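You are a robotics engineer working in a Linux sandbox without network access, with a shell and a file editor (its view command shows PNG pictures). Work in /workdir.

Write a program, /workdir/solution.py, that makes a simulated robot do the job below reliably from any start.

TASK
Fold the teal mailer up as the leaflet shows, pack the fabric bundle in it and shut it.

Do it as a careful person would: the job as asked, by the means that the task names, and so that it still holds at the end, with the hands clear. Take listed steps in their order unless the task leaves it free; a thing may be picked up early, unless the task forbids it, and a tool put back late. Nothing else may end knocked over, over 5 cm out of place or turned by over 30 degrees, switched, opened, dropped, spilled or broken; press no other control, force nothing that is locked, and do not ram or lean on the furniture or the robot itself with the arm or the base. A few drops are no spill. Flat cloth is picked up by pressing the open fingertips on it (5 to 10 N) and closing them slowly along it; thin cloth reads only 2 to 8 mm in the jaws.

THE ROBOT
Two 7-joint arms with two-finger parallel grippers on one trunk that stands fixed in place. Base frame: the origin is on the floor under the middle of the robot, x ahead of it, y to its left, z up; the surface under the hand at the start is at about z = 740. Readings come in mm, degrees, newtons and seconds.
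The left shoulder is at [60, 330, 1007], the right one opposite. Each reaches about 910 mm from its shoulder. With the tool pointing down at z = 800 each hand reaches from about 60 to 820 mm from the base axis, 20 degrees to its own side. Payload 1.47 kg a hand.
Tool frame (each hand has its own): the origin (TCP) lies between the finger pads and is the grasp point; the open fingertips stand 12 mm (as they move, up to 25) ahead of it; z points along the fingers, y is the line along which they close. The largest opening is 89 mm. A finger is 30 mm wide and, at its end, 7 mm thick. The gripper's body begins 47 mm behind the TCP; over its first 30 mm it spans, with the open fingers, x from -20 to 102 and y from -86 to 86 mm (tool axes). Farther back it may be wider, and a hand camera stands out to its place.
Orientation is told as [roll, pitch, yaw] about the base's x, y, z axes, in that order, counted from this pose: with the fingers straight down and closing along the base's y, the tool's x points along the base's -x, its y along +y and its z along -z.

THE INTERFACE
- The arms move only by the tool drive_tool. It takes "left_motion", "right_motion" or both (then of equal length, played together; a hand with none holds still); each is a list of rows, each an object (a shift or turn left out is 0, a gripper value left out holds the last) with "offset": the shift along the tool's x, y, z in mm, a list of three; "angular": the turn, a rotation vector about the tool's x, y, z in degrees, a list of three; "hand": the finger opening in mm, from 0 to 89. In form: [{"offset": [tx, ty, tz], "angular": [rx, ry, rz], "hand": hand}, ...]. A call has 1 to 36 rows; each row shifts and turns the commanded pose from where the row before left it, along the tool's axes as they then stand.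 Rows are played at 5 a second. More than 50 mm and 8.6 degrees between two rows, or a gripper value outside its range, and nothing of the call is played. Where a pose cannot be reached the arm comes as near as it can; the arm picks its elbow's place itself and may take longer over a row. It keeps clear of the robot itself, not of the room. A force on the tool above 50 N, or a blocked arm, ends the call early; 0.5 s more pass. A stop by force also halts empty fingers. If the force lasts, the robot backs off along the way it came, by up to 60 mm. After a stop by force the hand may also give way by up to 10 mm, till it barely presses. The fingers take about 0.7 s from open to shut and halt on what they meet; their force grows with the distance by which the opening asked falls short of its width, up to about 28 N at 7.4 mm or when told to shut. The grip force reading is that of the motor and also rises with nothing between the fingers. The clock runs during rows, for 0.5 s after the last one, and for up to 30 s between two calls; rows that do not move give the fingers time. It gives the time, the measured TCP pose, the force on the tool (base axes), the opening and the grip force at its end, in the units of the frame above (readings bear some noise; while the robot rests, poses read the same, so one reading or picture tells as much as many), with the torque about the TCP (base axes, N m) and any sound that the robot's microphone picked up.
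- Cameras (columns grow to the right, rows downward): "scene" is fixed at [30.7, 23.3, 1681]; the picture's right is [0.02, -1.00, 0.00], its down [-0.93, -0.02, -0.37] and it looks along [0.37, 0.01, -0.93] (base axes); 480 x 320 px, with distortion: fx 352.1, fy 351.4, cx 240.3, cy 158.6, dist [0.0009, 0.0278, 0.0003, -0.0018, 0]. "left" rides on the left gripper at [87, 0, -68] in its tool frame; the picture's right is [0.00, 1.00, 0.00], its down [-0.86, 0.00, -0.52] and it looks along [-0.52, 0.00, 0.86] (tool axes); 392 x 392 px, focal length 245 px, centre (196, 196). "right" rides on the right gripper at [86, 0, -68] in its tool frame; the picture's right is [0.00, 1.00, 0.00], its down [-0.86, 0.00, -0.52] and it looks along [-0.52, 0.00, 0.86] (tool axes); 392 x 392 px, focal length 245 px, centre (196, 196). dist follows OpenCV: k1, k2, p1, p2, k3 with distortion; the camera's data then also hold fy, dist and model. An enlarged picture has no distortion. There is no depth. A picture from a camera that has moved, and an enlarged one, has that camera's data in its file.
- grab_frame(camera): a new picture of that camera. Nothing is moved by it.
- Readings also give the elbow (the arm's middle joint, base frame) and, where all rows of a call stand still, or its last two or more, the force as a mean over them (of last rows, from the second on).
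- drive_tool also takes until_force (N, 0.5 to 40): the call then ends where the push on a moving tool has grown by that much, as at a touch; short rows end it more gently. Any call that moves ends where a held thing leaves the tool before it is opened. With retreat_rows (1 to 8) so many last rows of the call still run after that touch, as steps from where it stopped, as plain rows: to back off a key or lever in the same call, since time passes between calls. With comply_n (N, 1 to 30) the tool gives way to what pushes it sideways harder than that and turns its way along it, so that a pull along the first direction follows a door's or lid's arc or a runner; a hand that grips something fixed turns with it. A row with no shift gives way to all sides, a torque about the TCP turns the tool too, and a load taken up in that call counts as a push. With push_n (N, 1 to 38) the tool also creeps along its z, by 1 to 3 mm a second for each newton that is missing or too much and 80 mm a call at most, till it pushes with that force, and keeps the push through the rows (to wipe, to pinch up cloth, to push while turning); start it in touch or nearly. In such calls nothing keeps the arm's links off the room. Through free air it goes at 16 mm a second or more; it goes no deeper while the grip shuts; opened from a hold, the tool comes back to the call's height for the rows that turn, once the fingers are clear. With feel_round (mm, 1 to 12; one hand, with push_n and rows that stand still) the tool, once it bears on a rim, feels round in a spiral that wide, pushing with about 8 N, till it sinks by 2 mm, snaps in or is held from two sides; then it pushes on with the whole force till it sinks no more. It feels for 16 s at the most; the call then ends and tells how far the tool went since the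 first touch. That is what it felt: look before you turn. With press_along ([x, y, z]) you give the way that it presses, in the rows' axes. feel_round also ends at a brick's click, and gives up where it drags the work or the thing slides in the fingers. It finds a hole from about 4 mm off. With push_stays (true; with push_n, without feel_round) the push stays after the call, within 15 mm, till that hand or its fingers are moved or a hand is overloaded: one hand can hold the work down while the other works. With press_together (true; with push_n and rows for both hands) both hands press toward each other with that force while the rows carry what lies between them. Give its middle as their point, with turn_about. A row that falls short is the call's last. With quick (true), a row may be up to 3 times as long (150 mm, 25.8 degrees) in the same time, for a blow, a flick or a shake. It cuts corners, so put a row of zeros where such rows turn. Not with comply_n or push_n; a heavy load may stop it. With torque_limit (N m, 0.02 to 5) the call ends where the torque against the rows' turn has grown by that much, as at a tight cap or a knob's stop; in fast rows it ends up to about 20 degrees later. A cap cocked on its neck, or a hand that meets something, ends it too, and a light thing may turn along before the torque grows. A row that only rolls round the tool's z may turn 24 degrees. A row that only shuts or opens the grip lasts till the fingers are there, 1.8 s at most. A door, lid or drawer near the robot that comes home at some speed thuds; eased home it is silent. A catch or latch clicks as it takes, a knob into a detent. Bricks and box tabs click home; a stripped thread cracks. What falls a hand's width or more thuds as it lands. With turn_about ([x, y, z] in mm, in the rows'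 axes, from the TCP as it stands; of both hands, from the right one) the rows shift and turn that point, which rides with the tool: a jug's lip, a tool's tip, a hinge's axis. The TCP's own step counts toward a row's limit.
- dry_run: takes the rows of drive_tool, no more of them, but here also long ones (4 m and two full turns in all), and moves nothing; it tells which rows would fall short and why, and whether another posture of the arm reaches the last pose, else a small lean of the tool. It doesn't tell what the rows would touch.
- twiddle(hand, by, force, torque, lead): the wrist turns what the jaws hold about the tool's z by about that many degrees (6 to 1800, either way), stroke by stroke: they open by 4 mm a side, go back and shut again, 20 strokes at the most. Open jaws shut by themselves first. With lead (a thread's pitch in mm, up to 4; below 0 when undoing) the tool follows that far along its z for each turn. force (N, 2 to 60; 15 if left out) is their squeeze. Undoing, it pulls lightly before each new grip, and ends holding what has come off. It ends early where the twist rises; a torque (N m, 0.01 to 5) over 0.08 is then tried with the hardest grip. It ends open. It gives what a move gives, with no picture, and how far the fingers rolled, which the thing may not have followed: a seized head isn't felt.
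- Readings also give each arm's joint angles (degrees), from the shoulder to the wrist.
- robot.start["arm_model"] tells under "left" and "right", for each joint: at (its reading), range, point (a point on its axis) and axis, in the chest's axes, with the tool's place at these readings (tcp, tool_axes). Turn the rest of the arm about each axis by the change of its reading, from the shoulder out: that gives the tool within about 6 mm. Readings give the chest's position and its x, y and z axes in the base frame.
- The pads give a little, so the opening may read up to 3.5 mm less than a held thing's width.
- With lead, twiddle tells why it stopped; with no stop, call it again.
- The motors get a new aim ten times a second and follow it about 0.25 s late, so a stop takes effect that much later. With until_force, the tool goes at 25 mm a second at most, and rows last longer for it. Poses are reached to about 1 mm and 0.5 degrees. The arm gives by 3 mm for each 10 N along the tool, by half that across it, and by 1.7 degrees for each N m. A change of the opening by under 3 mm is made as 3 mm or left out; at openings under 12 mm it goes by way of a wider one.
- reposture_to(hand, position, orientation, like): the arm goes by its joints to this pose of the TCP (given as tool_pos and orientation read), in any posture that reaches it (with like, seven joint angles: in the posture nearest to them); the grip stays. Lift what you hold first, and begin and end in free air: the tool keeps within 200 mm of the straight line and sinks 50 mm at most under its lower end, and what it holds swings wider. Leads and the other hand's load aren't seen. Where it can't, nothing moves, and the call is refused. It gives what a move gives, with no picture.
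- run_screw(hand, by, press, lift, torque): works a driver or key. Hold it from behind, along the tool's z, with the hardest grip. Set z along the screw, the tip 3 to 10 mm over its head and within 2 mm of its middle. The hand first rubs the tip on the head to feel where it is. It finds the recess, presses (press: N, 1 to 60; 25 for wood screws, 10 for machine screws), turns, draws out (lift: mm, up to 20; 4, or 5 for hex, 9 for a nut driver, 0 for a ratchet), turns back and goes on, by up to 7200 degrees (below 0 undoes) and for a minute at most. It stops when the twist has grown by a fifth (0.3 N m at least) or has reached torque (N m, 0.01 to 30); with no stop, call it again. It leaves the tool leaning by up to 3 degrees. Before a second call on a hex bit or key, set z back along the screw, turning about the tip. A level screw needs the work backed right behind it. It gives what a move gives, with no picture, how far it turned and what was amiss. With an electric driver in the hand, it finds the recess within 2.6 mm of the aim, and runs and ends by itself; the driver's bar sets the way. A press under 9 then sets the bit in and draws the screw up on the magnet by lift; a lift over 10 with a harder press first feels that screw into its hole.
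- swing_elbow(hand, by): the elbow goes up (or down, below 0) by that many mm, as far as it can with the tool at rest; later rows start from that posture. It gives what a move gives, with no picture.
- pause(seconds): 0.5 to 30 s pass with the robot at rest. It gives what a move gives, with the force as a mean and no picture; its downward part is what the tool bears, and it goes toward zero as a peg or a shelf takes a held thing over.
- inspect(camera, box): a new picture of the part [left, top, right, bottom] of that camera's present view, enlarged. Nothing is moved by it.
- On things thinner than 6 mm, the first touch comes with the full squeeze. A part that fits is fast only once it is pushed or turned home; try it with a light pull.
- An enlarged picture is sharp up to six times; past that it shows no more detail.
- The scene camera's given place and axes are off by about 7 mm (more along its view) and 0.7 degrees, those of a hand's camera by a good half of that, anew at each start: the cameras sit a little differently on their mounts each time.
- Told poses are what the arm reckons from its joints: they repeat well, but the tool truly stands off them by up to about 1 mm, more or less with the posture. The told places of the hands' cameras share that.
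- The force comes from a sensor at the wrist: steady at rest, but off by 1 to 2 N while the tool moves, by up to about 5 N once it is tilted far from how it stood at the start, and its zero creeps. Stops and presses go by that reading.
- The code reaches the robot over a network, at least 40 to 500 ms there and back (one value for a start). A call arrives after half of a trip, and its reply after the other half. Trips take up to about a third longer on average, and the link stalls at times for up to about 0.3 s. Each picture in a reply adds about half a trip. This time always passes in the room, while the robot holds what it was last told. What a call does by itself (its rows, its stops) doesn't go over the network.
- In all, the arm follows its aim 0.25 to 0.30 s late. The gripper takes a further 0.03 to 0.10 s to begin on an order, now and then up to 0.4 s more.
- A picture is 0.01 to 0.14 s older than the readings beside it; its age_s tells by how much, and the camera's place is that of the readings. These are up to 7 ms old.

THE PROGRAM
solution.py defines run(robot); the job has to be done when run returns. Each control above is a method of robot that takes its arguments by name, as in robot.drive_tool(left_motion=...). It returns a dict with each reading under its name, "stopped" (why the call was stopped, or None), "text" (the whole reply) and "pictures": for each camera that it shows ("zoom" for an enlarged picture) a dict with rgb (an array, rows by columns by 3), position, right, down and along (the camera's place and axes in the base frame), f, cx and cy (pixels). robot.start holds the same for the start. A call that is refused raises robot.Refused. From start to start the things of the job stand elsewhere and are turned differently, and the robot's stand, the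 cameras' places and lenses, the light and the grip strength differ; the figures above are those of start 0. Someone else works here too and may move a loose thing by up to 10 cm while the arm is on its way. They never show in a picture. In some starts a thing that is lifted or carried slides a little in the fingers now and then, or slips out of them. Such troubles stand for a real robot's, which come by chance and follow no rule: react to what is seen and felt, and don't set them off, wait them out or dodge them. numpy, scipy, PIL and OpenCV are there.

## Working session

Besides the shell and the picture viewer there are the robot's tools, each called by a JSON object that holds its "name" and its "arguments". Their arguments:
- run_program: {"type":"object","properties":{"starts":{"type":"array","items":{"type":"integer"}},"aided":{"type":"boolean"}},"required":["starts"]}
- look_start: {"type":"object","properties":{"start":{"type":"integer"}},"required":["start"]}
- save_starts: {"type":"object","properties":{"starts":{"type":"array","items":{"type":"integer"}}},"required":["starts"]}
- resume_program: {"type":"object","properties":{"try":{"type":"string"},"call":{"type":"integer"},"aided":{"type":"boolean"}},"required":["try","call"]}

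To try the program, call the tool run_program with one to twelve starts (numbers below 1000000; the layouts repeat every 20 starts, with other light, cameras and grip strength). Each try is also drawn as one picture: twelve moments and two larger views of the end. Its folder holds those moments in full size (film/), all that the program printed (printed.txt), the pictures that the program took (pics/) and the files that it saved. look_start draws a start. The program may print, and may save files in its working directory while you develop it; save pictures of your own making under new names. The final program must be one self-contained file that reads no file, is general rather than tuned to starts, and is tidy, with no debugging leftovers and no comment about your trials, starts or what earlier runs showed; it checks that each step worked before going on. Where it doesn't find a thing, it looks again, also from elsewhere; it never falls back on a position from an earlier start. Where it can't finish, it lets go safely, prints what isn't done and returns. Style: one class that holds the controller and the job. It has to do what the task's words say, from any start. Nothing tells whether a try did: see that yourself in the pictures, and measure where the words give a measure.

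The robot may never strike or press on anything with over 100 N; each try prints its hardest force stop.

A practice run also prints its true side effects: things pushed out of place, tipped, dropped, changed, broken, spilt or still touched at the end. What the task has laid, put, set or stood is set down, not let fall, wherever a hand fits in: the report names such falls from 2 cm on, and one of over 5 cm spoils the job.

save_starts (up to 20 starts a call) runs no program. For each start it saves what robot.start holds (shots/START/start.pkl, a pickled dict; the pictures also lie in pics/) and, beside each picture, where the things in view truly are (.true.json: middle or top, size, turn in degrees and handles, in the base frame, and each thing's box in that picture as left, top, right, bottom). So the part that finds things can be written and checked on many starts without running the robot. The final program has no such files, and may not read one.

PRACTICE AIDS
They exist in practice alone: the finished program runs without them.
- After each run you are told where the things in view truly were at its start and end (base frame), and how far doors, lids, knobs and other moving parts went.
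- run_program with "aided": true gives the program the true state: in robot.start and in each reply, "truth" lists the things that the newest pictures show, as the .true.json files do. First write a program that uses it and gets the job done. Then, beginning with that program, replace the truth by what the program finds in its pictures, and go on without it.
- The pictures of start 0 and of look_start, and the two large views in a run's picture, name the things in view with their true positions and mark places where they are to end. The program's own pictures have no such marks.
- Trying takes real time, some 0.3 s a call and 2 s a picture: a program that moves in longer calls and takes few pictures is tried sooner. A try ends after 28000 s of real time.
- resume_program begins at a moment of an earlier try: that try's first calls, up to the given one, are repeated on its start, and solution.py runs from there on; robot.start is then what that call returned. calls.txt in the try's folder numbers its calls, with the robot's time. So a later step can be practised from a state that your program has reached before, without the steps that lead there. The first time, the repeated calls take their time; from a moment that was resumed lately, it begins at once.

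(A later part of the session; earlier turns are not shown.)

```bash
cd /workdir && cat job/e_steps.py
```

```text
    # Making room

    def working_place(self):
        """Where the blank should lie so that a finger can stand on the table before its front edge."""
        return np.array([max(self.table_edge + 122, 312), 0, 0])

    def blank_in_place(self):
        off = self.place - self.working_place()
        return -5 < off[0] < 18 and abs(off[1]) < 25 and abs(wrapped(off[2])) < 4

    def slide_places(self, goal):
        """The places that the blank passes on its way to the goal."""
        way = goal - self.place
        way[2] = wrapped(way[2])
        count = int(max(np.linalg.norm(way[:2]) / 10, abs(way[2]) / 3)) + 2
        return [self.place + way * step / count for step in range(count + 1)]

    def room_round(self, spot):
        """How far a spot on the table is from all that the blank and the hands at work on it will sweep."""
        goal = self.working_place()
        fingers = [(u, v, 0) for u in (-100, 100) for v in (-175, 175)]
        swept = [carried(frame_at(*place), np.vstack([EDGES.point, fingers])) for place in self.slide_places(goal)]
        hands = carried(frame_at(*self.box_place()), [(u, v, 0) for u in (-100, -30, 40) for v in range(-340, 341, 20)])
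        return np.linalg.norm(np.vstack(swept + [hands])[:, :2] - spot[:2], axis=1).min()

    def bundle_out_of_the_way(self):
        return self.room_round(self.find_bundle()) > 72

    def park_bundle(self):
        spot = max((np.array([520, y]) for y in (-255, -280, -305)), key=lambda spot: min(82, self.room_round(spot)))
        self.take_bundle()
        held = moved(self.aimed(self.hand), z=12, rows=2)
        over = moved(held, *(spot * (1, -1) - held.pose[:2, 3]), rows=10)
        self.move([held, over], carrying=True)
        self.move([moved(over, z=-13, rows=3)], until_force=5, carrying=True)
        self.move([Step(None, 80, 3), Step(moved(over, z=60).pose, None, 3)])

    def place_blank(self):
        """Cages the blank by a finger in each of two opposite corners of its outline and slides it along."""
        goal = self.working_place()
        goal[0] += np.clip(goal[0] - self.place[0], 0, 8)  # The blank lags behind the fingers.
        yaw = wrapped(self.place[2])
        half_turn = 180 * np.sign(yaw) * (abs(yaw) > 110)
        if half_turn:
            goal[2] = np.clip(-half_turn, -100, 100) + half_turn
        frames = [frame_at(x, y, turned - half_turn) for x, y, turned in self.slide_places(goal)]
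        end = 1 if yaw > half_turn else -1

        def corners(frame, out, z, rows=1):
            steps = [tip_at((k * (70 + out), 152 + out, 0), tool(180, 5.5, 90), 60, y=-30) for k in (end, -end)]
            return [Step(shift(z=height - TABLE) @ frame @ step.pose, 60, rows)
                    for step, height in zip((steps[0], mirrored(steps[1])), np.broadcast_to(z, 2))]

        def play(*pairs):
            self.move([pair[0] for pair in pairs] + [REST], [pair[1] for pair in pairs] + [REST], touching=True)

        self.work_with('left', frame_at(0, 0))
        self.fly(*corners(frames[0], 10, 14))
        play(corners(frames[0], 10, 4, 3), corners(frames[0], 10, -1.5, 4))
        for hand in SIGN:
            self.push(hand, -Z, 4.5, 3.0)
        depth = [self.aimed(hand).pose[2, 3] - step.pose[2, 3] for hand, step in zip(SIGN, corners(frames[0], 10, 0))]
        play(corners(frames[0], 0, depth, 4), *[corners(frame, 0, depth) for frame in frames[1:]])
        play(corners(frames[-1], 8, 1, 2))
        self.place = goal

    # Front and back walls

    def overbend(self, flap, x, goal):
        """Presses a flap on until the fingertip shows that it has reached the goal; card springs back a long way."""
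        for _ in range(8):
            tip = self.fingertip(self.hand, x) - flap.hinge
            radius = np.hypot(tip @ flap.out, tip @ flap.inward)
            angle = np.degrees(np.arctan2(tip @ flap.inward, tip @ flap.out) + HALF_CARD / radius)
            if angle > goal - 1 or np.linalg.norm(self.force(self.hand)) > 32:
                return
            self.nudge(self.hand, -flap_axes(flap, angle)[1] * min(4, 1 + 1.2 * radius * np.radians(goal - angle)))

    def seat_on_edge(self, finger, edge, way, force, stiffness):
        """Stands a finger on the table before an edge and pushes on the edge; gives the table's height as felt.

        finger(distance, z, rows) is the step for the finger at a distance from the mailer's middle.
        """
        self.move([finger(edge + 7, 8, 3), finger(edge + 7, 3, 3), finger(edge + 7, -2, 5), REST], touching=True)
        self.push(self.hand, -Z, 3, 2.5)
        z = self.aimed(self.hand).pose[2, 3] - finger(0, 0).pose[2, 3]
        if not -7 < z < 1.5:
            raise RuntimeError('the finger does not stand on the table')
        self.move([finger(edge, z + 0.3, 2), finger(edge - force / stiffness, z + 0.5, 3), REST])
        self.push(self.hand, way, force, stiffness)
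        return z

    def raise_front_wall(self):
        """Lifts floor and front wall by their edge, so that a finger gets under the wall and can fold it."""
        if not self.blank_in_place():
            self.place_blank()
            self.survey()
        self.work_with('left')
        wall = Flap(np.array([-54, 0, HALF_CARD]), -U, Z, 47)
        floor = Flap(np.array([54, 0, HALF_CARD]), -U, Z, 155)

        def upright(distance, z, rows=1):
            return tip_at((-distance, 0, z), tool(0, 2), WIDE, x=-15, rows=rows)

        def leaning(u, z, rows=1):
            return tip_at((u, 0, z), tool(0, 26, 180), WIDE, x=-15, rows=rows)

        def lifting(angle, radius):
            return tip_at(flap_point(floor, angle, radius, HALF_CARD - z), tool(0, 2), WIDE, x=-15)

        on_back_wall, on_floor = (tip_at((u, 0, 0), tool(180, 25), WIDE, x=15) for u in (78, 0))
        self.fly(upright(108, 25), moved(on_back_wall, z=25))
        self.hold_down(on_back_wall, 20)
        z = self.seat_on_edge(upright, 101, U, 9, 1.8)
        radius = 54 - carried(self.aimed(self.hand).pose, (-15, 0, tip_reach(WIDE)))[0]
        self.move([lifting(angle, radius) for angle in (*np.arange(1.5, 16, 1.5), *range(17, 36, 2))] + [REST])
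        self.move([lifting(angle, radius) for angle in range(32, 19, -3)]
                  + [lifting(17, radius + 3), lifting(14, radius + 6), lifting(13, radius + 9), lifting(13, 162), REST,
                     leaning(-112, 25), leaning(-104, 15.5), leaning(-90, 15.5, 3), REST])
        self.move(other=self.holder_off() + [moved(on_floor, z=25)])
        self.holder = on_floor
        self.move([Step(rows=3), leaning(-84, 18, 3), leaning(-80, 21, 3), REST],
                  [moved(on_floor, z=15), moved(on_floor, z=3, rows=4),
                   Step(moved(on_floor, z=3).pose @ shift(z=7), WIDE, 3), REST])
        self.even_out(18)
        self.move([laid_on(wall, angle, 34, tool(0, 26, 180), WIDE, x=-15)
                   for angle in (*range(54, 97, 6), *range(85, 34, -10))] + [leaning(-105, 45, 2)])
        self.move(other=self.holder_off())

    def crease_front_wall(self):
        self.work_with('left')
        wall = Flap(np.array([-54, 0, HALF_CARD]), -U, Z, 47)
        holder = tip_at((35, 0, 0), tool(180, 25), WIDE, x=15)

        def folding(angle):
            attitude = tool(0, np.interp(angle, (90, 150), (26, 5)), 180)
            return laid_on(wall, angle, np.interp(angle, (30, 60, 90, 140), (41, 34, 34, 40)), attitude, WIDE, x=-15)

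        way = [folding(angle) for angle in range(30, 151, 6) if angle > self.angles['front wall'] - 14]
        self.fly(moved(way[0], u=-22, z=4), moved(holder, z=25))
        self.hold_down(holder, 18)
        self.move([way[0]._replace(rows=3)] + way[1:] + [folding(157)._replace(rows=2), REST])
        self.overbend(wall, -15, 160)
        self.move([folding(160)._replace(rows=3)] + [folding(angle) for angle in range(150, 74, -10)]
                  + [moved(folding(80), u=-15, z=35)])
        self.move(other=self.holder_off())

    def near_place(self):
        """As near to the robot as the table and the arms allow, which leaves the most room behind the lid."""
        return max(self.table_edge + 76, 300)

    def draw_near(self):
        """Hooks two fingers behind the front wall and draws the mailer toward the robot."""
        goal = self.near_place()
        self.work_with('right', frame_at(self.place[0], self.place[1]))

        def finger(u, rows=1):
            return tip_at((u, 0, 14), tool(180, 20), WIDE, x=-15, rows=rows)

        self.helper_aside()
        self.fly(finger(-36))
        self.move([finger(goal - self.place[0] - 52.5, int(self.place[0] - goal) // 6 + 3), REST,
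                   finger(goal - self.place[0] - 40, 2)])
        self.place = np.array([goal, self.place[1], 0])

    def fold_back_wall(self):
        """Lifts the lid's far edge, which the first fold has left in the air, and bends it all over the floor."""
        self.work_with('left')
        back = Flap(np.array([54, -10, HALF_CARD]), U, Z, 194)
        holder = tip_at((0, -182, 0), tool(90, 25, -90), WIDE, x=15)

        def folding(angle):
            if angle < 76:
                return tip_at(flap_point(back, angle, 190) + 24 * tool(0, 8)[:3, 2], tool(0, 8), WIDE, x=15)
            attitude = tool(0, np.interp(angle, (105, 128, 140, 155), (8, 18, 18, 10)))
            return laid_on(back, angle, np.interp(angle, (128, 138), (168, 40)), attitude, WIDE, x=15)

        now = max(9.0, self.angles['back wall'] - 1)
        angles = [angle for angle in (*range(12, 73, 4), *range(80, 126, 5), *range(128, 139), 144, 150) if angle > now]
        self.fly(moved(folding(now), u=15, z=45), moved(holder, z=25))
        self.hold_down(holder, 18)
        if self.move([moved(folding(now), u=15, rows=4)], until_force=6):
            raise RuntimeError('there is no room for the finger behind the lid')
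        self.move([moved(folding(now), u=3, rows=3)] + [folding(angle) for angle in angles]
                  + [folding(157)._replace(rows=2), REST])
        self.overbend(back, 15, 160)
        self.move([folding(160)._replace(rows=3)]
                  + [folding(angle) for angle in (150, 140, 136, 134, 132, 130, 128, *range(120, 79, -8))]
                  + [moved(folding(80), u=40, z=60)])
        self.move(other=self.holder_off())

    # Ears and side walls

    def side_holder(self):
        return tip_at((-17, -40, 0), tool(-10, 10, -125), 0)

    def fold_ears(self, side):
        """Sweeps each ear round with the shut jaws, to well past square."""
        self.work_with(side)

        def sweep(end):
            up = np.array([end * cos(87), 0, sin(87)])
            ear = Flap(np.array([54 * end, 99.8, HALF_CARD]) + 16 * up, V, np.array([-end * up[2], 0, end * up[0]]), 52)
            way = []
            for angle in range(-54, 163, 8):
                if end > 0:
                    attitude = tool(270, np.interp(angle, (100, 160), (28, 32)),
                                    np.interp(angle, (-54, -20, 15, 100), (50, 75, 90, 165)))
                else:
                    attitude = tool(270, np.interp(angle, (20, 100), (0, 10)), 110)
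                step = laid_on(ear, angle, 38 + 9 * cos(angle), attitude, 0, height=24)
                way.append(moved(step, z=(20 if end > 0 else 17) - carried(step.pose, (0, 0, tip_reach(0)))[2]))
            return way

        back, front = sweep(1), sweep(-1)
        self.fly(moved(back[0], 15, 25, 30), moved(self.side_holder(), z=25))
        self.hold_down(self.side_holder(), 18)
        self.move([moved(back[0], u=8)] + back + [Step(rows=4)] + back[-2:-10:-2] + [moved(back[-10], -10, 15, 45)])
        self.move([moved(front[0], z=55), front[0]._replace(rows=3)] + front + [Step(rows=4)] + front[-2:-10:-2]
                  + [moved(front[-10], v=10, z=60), moved(front[-10], v=60, z=100)])
        self.move(other=self.holder_off())

    def box_place(self):
        """Far enough out for the arms to work at the mailer's sides."""
        return np.array([max(self.table_edge + 80, 365), 0, 0])

    def square_walls(self):
        """Presses front and back wall upright, which lowers the ears, and carries the mailer out between them."""
        self.work_with('left', frame_at(0, 0))

        def clamp(place, u, z=36, rows=1):
            steps = tip_at((-u, 0, z), tool(0, 20, 180), WIDE, x=-15), tip_at((u, 0, z), tool(180, 34), WIDE, x=-15)
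            return [Step(shift(z=-TABLE) @ frame_at(*place) @ step.pose, WIDE, rows) for step in steps]

        front, back = clamp(self.place, 80, 50)
        self.fly(front, moved(back, u=25))
        way = [clamp(self.place, 66, rows=3), clamp(self.place, 52, rows=5)]
        way += [clamp(place, 52) for place in self.slide_places(self.box_place())]
        way += [clamp(self.box_place(), 66, rows=4), clamp(self.box_place(), 80, 50)]
        self.move(*zip(*way))
        self.move(other=[moved(way[-1][1], u=10, v=-150, z=30)])
        self.place = self.box_place()

    def box_in_place(self):
        upright = min(self.angles['front wall'], self.angles['back wall']) > 78
        return upright and np.linalg.norm((self.place - self.box_place())[:2]) < 30

    def raise_side_wall(self, side):
        """Lifts the inner wall by its edge, then gets under the outer wall and stands it up."""
        self.work_with(side)
        inner = Flap(np.array([0, 152, HALF_CARD]), V, Z, 50)
        outer = Flap(np.array([0, 103.2, HALF_CARD]), V, Z, 50)

        def finger(v, z, rows=1, lean=-2):
            return tip_at((-12, v, z), tool(270, lean, 90), 0, x=-15, rows=rows)

        self.fly(finger(211, 25), moved(self.side_holder(), z=25))
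        self.hold_down(self.side_holder(), 23)
        z = self.seat_on_edge(finger, 204, -V, 8, 1.4)
        radius = carried(self.aimed(self.hand).pose, (-15, 0, tip_reach(0)))[1] - 152
        for first, last, force in ((3, 15, 8.3), (18, 27, 8.3), (30, 36, 8.3), (39, 54, 7.5)):
            self.move([finger(*flap_point(inner, angle, radius, HALF_CARD - z)[1:],
                              lean=np.interp(angle, (10, 50), (-2, 10))) for angle in range(first, last + 1, 3)]
                      + [REST])
            radius += np.clip((np.linalg.norm(self.force(self.hand)) - force) / 1.5, -1.5, 1.5)

        def standing_up(angle):
            return finger(*flap_point(outer, angle, np.interp(angle, (12, 24, 60), (58, 55, 37)))[1:],
                          lean=np.interp(angle, (50, 100), (24, 8)))

        self.move([finger(180, 28, 3, 18), finger(171, 12, 4, 24), REST]
                  + [standing_up(angle) for angle in (*range(12, 55, 6), *range(62, 93, 6))] + [Step(rows=3)]
                  + [standing_up(angle) for angle in range(80, 39, -10)] + [finger(185, 45, 3, 15)])
        self.move(other=self.holder_off())

    def roll_side_wall(self, side):
        """One finger rolls the inner wall over the ears while the other backs the outer wall; a press seats it."""
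        self.work_with(side)
        way = []
        for angle in range(70, 241, 10):
            outer = np.interp(angle, (70, 150), (42, 90))
            top = outer + min(angle - outer - 10, 98)
            hinge = np.array([-10, 103.2 + 47 * cos(outer) + 6.8 * cos(top), 1.5 + 47 * sin(outer) + 6.8 * sin(top)])
            lean = np.interp(angle, (180, 230), (20, 0))
            attitude = tool(lean * np.interp(angle, (90, 150), (1.2, 0.8)), lean, 90)
            for grip in range(54, 5, -1):
                step = laid_on(Flap(hinge, V, Z, 50), angle, np.interp(angle, (90, 180, 240), (26, 40, 42)), attitude,
                               grip, y=-grip / 2, fingers=(-1,))
                if outer < 90 or carried(step.pose, finger_points(grip, (1,)))[:, 1].min() < 105.5:
                    break
            way.append(step)
        for grip, v, z in ((26, 93, 11), (22, 95, 13), (18, 97, 15), (14, 99, 17), (10, 100.5, 19), (6, 101, 20)):
            way.append(tip_at((-10, v, z), tool(0), grip))

        def on_top(z, rows=1):
            return tip_at((-12, 99, z), tool(0), 0, rows=rows)

        self.fly(moved(way[0], v=15), moved(self.side_holder(), z=25))
        self.hold_down(self.side_holder(), 18)
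        clicks = self.clicks
        self.move(way[:10] + [Step(rows=2)] + [step._replace(rows=2) for step in way[10:]] + [Step(rows=3)])
        self.move([moved(way[-1], z=-14, rows=8), REST])
        self.move([Step(None, 30, 3), Step(moved(way[-1], z=50).pose), on_top(60, 4)])
        self.move([on_top(42, 4), REST])
        for force in (24, 33):
            if self.clicks == clicks:
                self.push(self.hand, -Z, force, 2.3)
        self.move([on_top(55, 3), on_top(90)])
        self.move(other=self.holder_off())

    # Tuck and wings

    def lid_holder(self):
        return tip_at((-16, 0, 0), tool(0, 12, 180), 0)

    def lid_slope(self):
        """The angle by which the lid stands open."""
        return 180 - self.angles['back wall'] - self.angles['lid']

    def on_lid(self, step):
        """A step that is written for an upright lid, moved to the lid as it stands."""
        tilt = turn(V, 90 - self.angles['back wall'], (54, 0, HALF_CARD)) @ turn(V, -self.angles['lid'], (54, 0, 48.5))
        return step._replace(pose=tilt @ step.pose)

    def fold_tuck(self):
        """Pinches the tuck from the side and rolls the wrist about its crease."""
        self.work_with('right')

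        def pinch(v, grip, bend=0, rows=1):
            step = tip_at((54, v, 178), tool(270, 90, 90), 0)
            return self.on_lid(Step(turn(V, -bend, (54, 0, 153.2)) @ step.pose, grip, rows))

        self.fly(Step(shift(55, 200, 210) @ tool(270, 45, 90), 70), moved(self.lid_holder(), -20, 0, 60))
        self.hold_down(self.lid_holder(), 18)
        start = np.clip(self.angles['tuck'], 0, 50)
        self.move([pinch(130, 70, start), pinch(64, 70, start, 4), pinch(64, 0, start, 5)])
        if not 1 < self.opening(self.hand) < 8:
            raise RuntimeError('the tuck is not in the jaws')
        self.move([pinch(64, 0, bend) for bend in range(5, 101, 5) if bend > start] + [Step(rows=4)]
                  + [pinch(64, 0, bend) for bend in range(95, 54, -10)] + [pinch(64, 30, 55, 3), pinch(150, 30, 55, 3)])
        self.move([Step(shift(40, 190, 230) @ tool(270, 45, 90))], self.holder_off(-20, 60))

    def fold_wing(self, side):
        """Sweeps a wing round with the shut jaws, then squeezes it flat on the lid so that it stays square."""
        self.work_with(side)
        wing, attitude = Flap(np.array([54, 92, 100]), V, -U, 40), tool(270, 60, 90)
        sweep = [self.on_lid(laid_on(wing, angle, np.interp(angle, (60, 100), (31, 27)), attitude, 0, x=-15))
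                 for angle in range(-20, 126, 9)]
        squeeze = []
        for angle in range(50, 171, 10):
            turned = turn(Z, -np.interp(angle, (70, 120), (15, 0))) @ attitude
            for grip in range(50, 5, -1):
                step = laid_on(wing, angle, 27, turned, grip, x=-15, y=-grip / 2, fingers=(-1,))
                if carried(step.pose, (-15, grip / 2, tip_reach(grip)))[0] < np.interp(angle, (90, 140), (63, 57.5)):
                    break
            squeeze.append(self.on_lid(step))
        first_pass = self.angles[f'{side} wing'] < 55
        self.fly(moved(sweep[0] if first_pass else squeeze[0], v=60, z=30), moved(self.lid_holder(), -20, 0, 60))
        self.hold_down(self.lid_holder(), 18)
        if first_pass:
            self.move([sweep[0]._replace(rows=3)] + sweep[1:] + [Step(rows=4)] + sweep[-3:8:-2]
                      + [moved(sweep[9], v=20, rows=2)])
        self.move([moved(squeeze[0], v=15, rows=4), REST] + squeeze + [Step(rows=6)] + squeeze[-2:2:-1]
                  + [moved(squeeze[3], v=55, rows=3)])
        self.move(other=self.holder_off(-20, 60))

    def lean_lid_back(self):
        """Pushes the lid back by its tuck until it stays leaning, which makes room for the hand with the bundle."""
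        self.work_with('left')

        def finger(u, v, z, rows=1):
            return tip_at((u, v, z), tool(270, 60, 90), 0, rows=rows)

        way = [Step(turn(V, angle, (54, 0, 48.5)) @ finger(11, 58, 172).pose) for angle in range(0, 49, 6)]
        self.fly(finger(0, 135, 185), moved(self.lid_holder(), -20, 0, 60))
        self.hold_down(self.lid_holder(), 18)
        self.move([finger(0, 58, 172, 4)] + way + [Step(rows=4)] + way[-2:1:-1] + [finger(20, 150, 200)])
        self.move(other=self.holder_off(-20, 60))

    # Packing and shutting

    def take_bundle(self):
        """Grips the bundle across its middle with the right hand, looking again whenever it is not there."""
        found = self.find_bundle()
        for _ in range(5):
            self.work_with('right', frame_at(0, 0))
            self.helper_aside()
            self.fly(self.over_bundle(found, 110), height=250 if self.aimed(self.hand).pose[2, 3] > 200 else 110)
            found = self.spot_bundle(self.look(self.hand))
            if found is not None:
                self.move([self.over_bundle(found, 44, 3)])
                if not self.move([self.over_bundle(found, 12, 3)], until_force=6) and self.grip_bundle():
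                    return
                self.move([Step(None, WIDE, 2), moved(self.aimed(self.hand), z=100, rows=4)])
                found = self.spot_bundle(self.look(self.hand))
            if found is None:
                self.look_round()
                found = self.find_bundle()
        raise RuntimeError('the bundle could not be gripped')

    def over_bundle(self, found, z, rows=1):
        attitude = tool(15 + (-found[2] - 15) % 180)
        return tip_at((found[0], -found[1], z), attitude, BUNDLE_WIDTH, rows=rows)._replace(grip=80)

    def grip_bundle(self):
        """Shuts the jaws if the bundle lies well between them; tells whether they hold it."""
        found = self.spot_bundle(self.look(self.hand))
        if found is None:
            return False
        along, across, _ = carried(np.linalg.inv(self.measured(self.hand)), (*found[:2], TABLE))
        if abs(along) > 12 or abs(across) > 9:
            return False
        self.move([Step(None, 36, 4)])
        return abs(self.opening(self.hand) - BUNDLE_WIDTH) < 6

    def bundle_packed(self):
        for view in self.views:
            found = self.spot_bundle(view, 2 * HALF_CARD)
            if found is not None:
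                u, v, _ = carried(np.linalg.inv(frame_at(*self.place)), (*found[:2], TABLE))
                return abs(u) < 20 and abs(v) < 35 and abs(wrapped(found[2] - self.place[2], 0) % 180 - 90) < 20
        return False

    def pack_bundle(self):
        self.take_bundle()
        self.work_with('right')

        def underside_at(u, v, z, rows=1):
            return Step(tip_at((u, v, z + 12), tool(90, 3, 180), BUNDLE_WIDTH).pose, None, rows)

        held = moved(self.aimed(self.hand), z=14, rows=2)
        self.move([held, underside_at(held.pose[0, 3], max(230, held.pose[1, 3]), 14, 4), underside_at(-22, 200, 14, 4),
                   underside_at(-22, 190, 66, 3), underside_at(-22, 0, 66, 6), underside_at(-3, 0, 55, 2),
                   underside_at(-1, 0, 18, 4)], carrying=True)
        self.move([underside_at(-1, 0, 2, 3)], until_force=4, carrying=True)
        self.move([Step(None, 59, 3), underside_at(-3, 0, 50, 4), underside_at(-30, 0, 110)])

    def shut_lid(self):
        """Nips the tuck round past square, lowers the lid so that tuck and wings slip inside, and presses it home.

        The front fingertip bears on the tuck and the rear one on the lid; the helper backs the mailer from behind.
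        """
        self.work_with('left')
        hinge = np.array([54, 0, 48.5])
        lid = Flap(hinge, U, Z, 104.7)

        def tuck_point(slope, bend, radius):
            return flap_point(Flap(flap_point(lid, 180 - slope, lid.length, 0), U, Z, 42), 180 - slope + bend, radius)

        def nip(slope, bend, radius=23, deeper=0.0):
            lean = np.interp(slope, (25, 60, 75, 110), (17, 8, -3, -28))
            point, (along, outer) = tuck_point(slope, bend, radius), flap_axes(lid, 180 - slope)
            grip = ((hinge - point) @ outer + 4) / (np.array([cos(lean), 0, sin(lean)]) @ outer)
            grip = np.clip(grip, 36 if slope > 70 else 10, 60)
            return tip_at(point - deeper * along, tool(270, lean, 180), grip, y=-grip / 2)

        def pressing(slope, lean, grip, z=0.0, rows=1):
            point = flap_point(lid, 180 - slope, 58) + (2, 0, z)
            return tip_at(point, tool(270, lean, 180), grip, y=grip / 2, rows=rows)

        def backing(u, z=30, v=0, rows=1):
            return tip_at((u, v, z), tool(180, 30), WIDE, x=-15, rows=rows)

        def bend_at(slope):
            return np.interp(slope, (14, 21, 45, 70), (110, 118, 118, 108))

        slope, bend = self.lid_slope(), self.angles['tuck']
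        folding = [nip(slope - drop, max(bent, bend - 6), radius) for drop, bent, radius in
                   ((0, 35, 34), (2, 48, 33), (6, 58, 30), (10, 68, 27), (13, 80, 25), (16, 92, 24), (20, 102, 23))]
        self.fly(moved(folding[0], z=12), backing(90, 60, -190), height=235)
        self.move(folding + [nip(low, bend_at(low)) for low in range(85, 64, -4) if low < slope - 22] + [REST])
        self.move(other=[backing(90, 50), backing(70, rows=2), backing(56.5, rows=3)])
        deeper = 2.0
        for slopes in ((61, 57, 53, 49, 45), (42, 39, 36), (33, 30), (27, 24, 21), (18, 15)):
            self.move([nip(low, bend_at(low), deeper=deeper) for low in slopes] + [REST])
            # The arms and the mailer give way, so the tuck's bend is judged by the distance between the two hands.
            felt_hinge = np.array([self.fingertip(self.helper, x=-15)[0] - 2, 0, hinge[2]])
            felt = np.linalg.norm((self.fingertip(self.hand, y=-self.opening(self.hand) / 2) - felt_hinge)[::2])
            deeper += np.clip(felt - np.linalg.norm(tuck_point(slopes[-1], bend_at(slopes[-1]), 23) - hinge), -2, 5)
        self.move([pressing(15, 13, 52), pressing(14, 8, 62), pressing(12, 4, 76)]
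                  + [pressing(low, 0, WIDE) for low in (10, 7, 4, 2, 0)] + [pressing(0, 0, WIDE, -4, 2), REST])
        self.push(self.hand, -Z, 15, 2.4)
        self.move([pressing(0, 0, WIDE, 3, 3), pressing(0, 0, WIDE, 25, 3)], [backing(80, rows=2), backing(90, 50)])
```

```bash
cd /workdir && cat job/f_job.py job/z_run.py && cat dev/spy.py dev/m.py && cat mk.sh dev/res.py
```

```text
    # The job

    def steps(self):
        """The job in the leaflet's order: what is to be done, how, the angles that it should leave, and its test."""
        def past(angle, *creases):
            return lambda: min(self.angles[name] for name in creases) > angle

        def ears(end, angle):
            return {f'{side} {end} ear': angle for side in SIGN}

        upright = {'front wall': 88, 'back wall': 91}
        yield 'clear the bundle out of the way', self.park_bundle, {}, self.bundle_out_of_the_way
        yield 'lay the blank in front of the robot', self.place_blank, {}, self.blank_in_place
        yield 'raise the front wall', self.raise_front_wall, {'back wall': 10, 'front wall': 36}, past(28, 'front wall')
        yield ('crease the front wall', self.crease_front_wall, {'floor': 10, 'front wall': 88, **ears('front', -34)},
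               past(80, 'front wall'))
        yield 'draw the mailer near', self.draw_near, {}, lambda: self.place[0] < self.near_place() + 10
        yield ('fold the back wall', self.fold_back_wall, {'floor': 0, 'back wall': 92, **ears('back', -34)},
               past(83, 'back wall'))
        yield 'carry the mailer out', self.square_walls, upright, self.box_in_place
        for side in ('right', 'left'):
            folded = {f'{side} back ear': 82, f'{side} front ear': 82}
            yield (f'fold the {side} ears', partial(self.fold_ears, side),
                   {**folded, 'front wall': 81, 'back wall': 84}, past(68, *folded))
        yield 'square the walls', self.square_walls, upright, self.box_in_place
        for side in ('left', 'right'):
            wall = [f'{side} {part}' for part in SIDE_WALL]
            yield (f'raise the {side} wall', partial(self.raise_side_wall, side),
                   {**dict(zip(wall, (43, 11, 10))), 'back wall': 87}, past(25, wall[0]))
            yield (f'roll the {side} wall in', partial(self.roll_side_wall, side),
                   dict.fromkeys(wall + [f'{side} back ear', f'{side} front ear'], 89), past(72, *wall))
        yield 'fold the tuck', self.fold_tuck, {'tuck': 50}, past(36, 'tuck')
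        for side in ('right', 'left'):
            yield f'fold the {side} wing', partial(self.fold_wing, side), {f'{side} wing': 89}, past(77, f'{side} wing')
        yield 'lean the lid back', self.lean_lid_back, {'lid': -18, 'tuck': 38}, lambda: self.lid_slope() > 102
        yield 'pack the bundle', self.pack_bundle, {}, self.bundle_packed
        yield 'shut the lid', self.shut_lid, {'back wall': 91, 'lid': 91, 'tuck': 88}, lambda: self.lid_slope() < 6

    def carry_out(self, name, action, hoped, done):
        """Does a step until a fresh look shows that it worked; one that folds nothing is left out if not needed."""
        if not hoped and done():
            return
        for _ in range(4):
            try:
                action()
            except (RuntimeError, self.robot.Refused) as trouble:
                print(f'Trouble while trying to {name}: {trouble}')
                self.let_go()
            self.survey(hoped)
            if done():
                return
        raise RuntimeError('four tries did not do it')

    def run(self):
        name = 'find the mailer'
        try:
            self.find_blank()
            for name, *step in self.steps():
                self.carry_out(name, *step)
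            print('The mailer is folded, packed and shut.')
        except (RuntimeError, self.robot.Refused) as trouble:
            self.let_go()
            print(f'Not done: {name}, and all that follows it ({trouble}).')
def run(robot):
    MailerJob(robot).run()


# ---- development only
import os,pickle
np.set_printoptions(precision=1,suppress=True,linewidth=200)
LOG=[]
def log(*a):
    LOG.append(' '.join(map(str,a))); open('log.txt','w').write('\n'.join(LOG)+'\n')
AB={n:''.join(w[0] for w in n.split()).upper() for n in PANELS}
def true_name(n): return 'teal mailer '+{'tuck':'tuck flap'}.get(n,n.replace(' wing',' lid wing'))
class Tap:
    def __init__(s,r): s.r=r; s.n=0; s.start=r.start; s.Refused=r.Refused
    def __getattr__(s,k):
        def f(**kw):
            s.n+=1; return getattr(s.r,k)(**kw)
        return f
class Spy(MailerJob):
    STATE=None; TRUST=False; UNTIL=None; FROM=None; CALL0=0; PEEK=()
    def __init__(s,robot):
        s.T={}; s.k=0; s.name='start'; s.taken=[]; super().__init__(Tap(robot)); s.robot.n=s.CALL0
    def note(s,r):
        if r.get('pictures') and r.get('truth'): s.T.update({t['name']:t for t in r['truth']})
        for l in r['text'].splitlines():
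            if l.startswith('heard') or 'out of reach' in l: log('  !!',l[:160])
        if r['stopped']: log('  STOP',r['stopped'][:120])
        return super().note(r)
    CHUNK=99
    def move(s,way=(),other=(),**kw):
        import sys; name=sys._getframe(1).f_code.co_name; peek=name in s.PEEK
        n=s.CHUNK if peek and not other else 999
        for part in ([way[i:i+n] for i in range(0,len(way),n)] if len(way)>n else [way]):
            try: r=super().move(part,other,**kw)
            finally:
                log(f'  {s.robot.n} {name[:9]}',*[f"{'HO'[i]}{s.fingertip(h)}F{s.force(h)}g{s.opening(h):.0f}" for i,h in enumerate((s.hand,s.helper))])
                if peek:
                    s.T={}; MailerJob.look(s,'scene'); pl,ang=s.truth()
                    log('     peek',s.fmt(ang),'tilt',s.T.get('teal mailer',{}).get('tilt'),None if pl is None else pl-s.place,*([np.round(s.reading[h+'_joint angles']).astype(int) for h in (s.hand,s.helper)] if s.JOINTS else []))
                    if s.SHOTS: [MailerJob.look(s,h) for h in SIGN]
        return r
    JOINTS=False; SHOTS=False; ONCE=()
    def carry_out(s,n,a,c,d):
        if not n.startswith(s.ONCE): return super().carry_out(n,a,c,d)
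        a(); s.survey(c)
        if not d(): raise RuntimeError('once')
    def look(s,c):
        v=super().look(c); s.taken.append((c,s.reading['pictures'][c])); return v
    def look_round(s,*a,**k):
        s.T={}; super().look_round(*a,**k)
    def truth(s):
        ang={n:s.T[true_name(n)]['now'] for n in PANELS if true_name(n) in s.T and 'now' in s.T[true_name(n)]}
        if 'teal mailer' in s.T: ang['floor']=s.T['teal mailer'].get('tilt',0)
        N=[n for n in ('front wall','back wall','left outer wall','right outer wall') if true_name(n) in s.T]
        a=[PANELS[n].hinge for n in N]; b=[s.T[true_name(n)]['pivot'][:2] for n in N]
        if 'teal mailer' in s.T: a.append((0,0)); b.append(s.T['teal mailer']['centre'][:2])
        if len(a)<2: return None,ang
        a,b=np.array(a,float),np.array(b,float); a0,b0=a-a.mean(0),b-b.mean(0)
        y=np.arctan2((a0[:,0]*b0[:,1]-a0[:,1]*b0[:,0]).sum(),(a0*b0).sum())
        return np.array([*(b.mean(0)-np.array([[np.cos(y),-np.sin(y)],[np.sin(y),np.cos(y)]])@a.mean(0)),np.degrees(y)]),ang
    def fmt(s,ang,est=None):
        return ' '.join(f"{AB[n]}={a:.0f}"+(f"({est[n]-a:+.0f})" if est and abs(est[n]-a)>2.5 else '') for n,a in ang.items() if abs(a)>2.5 or (est and abs(est[n]-a)>2.5))
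    def state(s): return {k:pickle.loads(pickle.dumps(getattr(s,k))) for k in ('mounts','place','angles','table_edge')}
    def record(s,before,creases):
        place,ang=s.truth(); s.k+=1
        pickle.dump(dict(name=s.name,before=before,after=s.state(),creases=creases,truth=(place,ang),things=s.T,taken=s.taken,call=s.robot.n),open(f'sv{s.k:02d}.pkl','wb')); s.taken=[]
        log(f'#{s.k} call {s.robot.n} t{s.reading["t"]:.0f} {s.name}: place',s.place,'err',None if place is None else s.place-place,f'match {s.match():.2f}',s.fmt(ang,s.angles))
        if s.TRUST and place is not None:
            s.angles.update(ang)
            if np.abs(s.place-place).max()>3: s.place=place
    def find_blank(s):
        if s.STATE:
            s.__dict__.update(s.STATE); s.views=[s.look(h) for h in SIGN]; return
        super().find_blank(); log('# edge',round(s.table_edge,1),s.mounts['left'],s.mounts['right']); s.record(None,())
    def survey(s,creases={}):
        before=s.state()
        if s.TRUST:
            s.look_round(); s.measure(creases); s.record(before,creases); return
        try: super().survey(creases)
        finally: s.record(before,creases)
    def steps(s):
        on=s.FROM is None
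        for st in super().steps():
            on=on or st[0]==s.FROM
            if not on: continue
            s.name=st[0]; yield st
            if st[0]==s.UNTIL: return
def run(robot):
    Spy(robot).run()
#!/bin/bash
# mk.sh dev -> development build; mk.sh -> final build
cd /workdir
if [ "$1" = dev ]; then cat job/[a-y]_*.py dev/spy.py dev/m.py > solution.py; else cat job/[a-z]_*.py > solution.py; fi
python3 -m py_compile solution.py
"res.py run_dir k FROM [UNTIL] [opts] -> dev/m.py for resume_program"
import sys,pickle,numpy as np,subprocess
d,k,FROM=sys.argv[1:4]; S=pickle.load(open(f'/workdir/runs/{d}/sv{int(k):02d}.pkl','rb')); st=S['after']
opts=sys.argv[4] if len(sys.argv)>4 else ''
if 'TRUST=True' in opts: st['place']=S['truth'][0]; st['angles'].update(S['truth'][1])
st['angles']={a:float(b) for a,b in st['angles'].items()}; st['table_edge']=float(st['table_edge'])
open('/workdir/dev/m.py','w').write(f"from numpy import array\ndef run(robot):\n    Spy.STATE={st!r}\n    Spy.FROM={FROM!r}; Spy.CALL0={S['call']}\n    {opts}\n    Spy(robot).run()\n")
subprocess.run(['/workdir/mk.sh','dev']); print('try',d,'call',S['call'])
```

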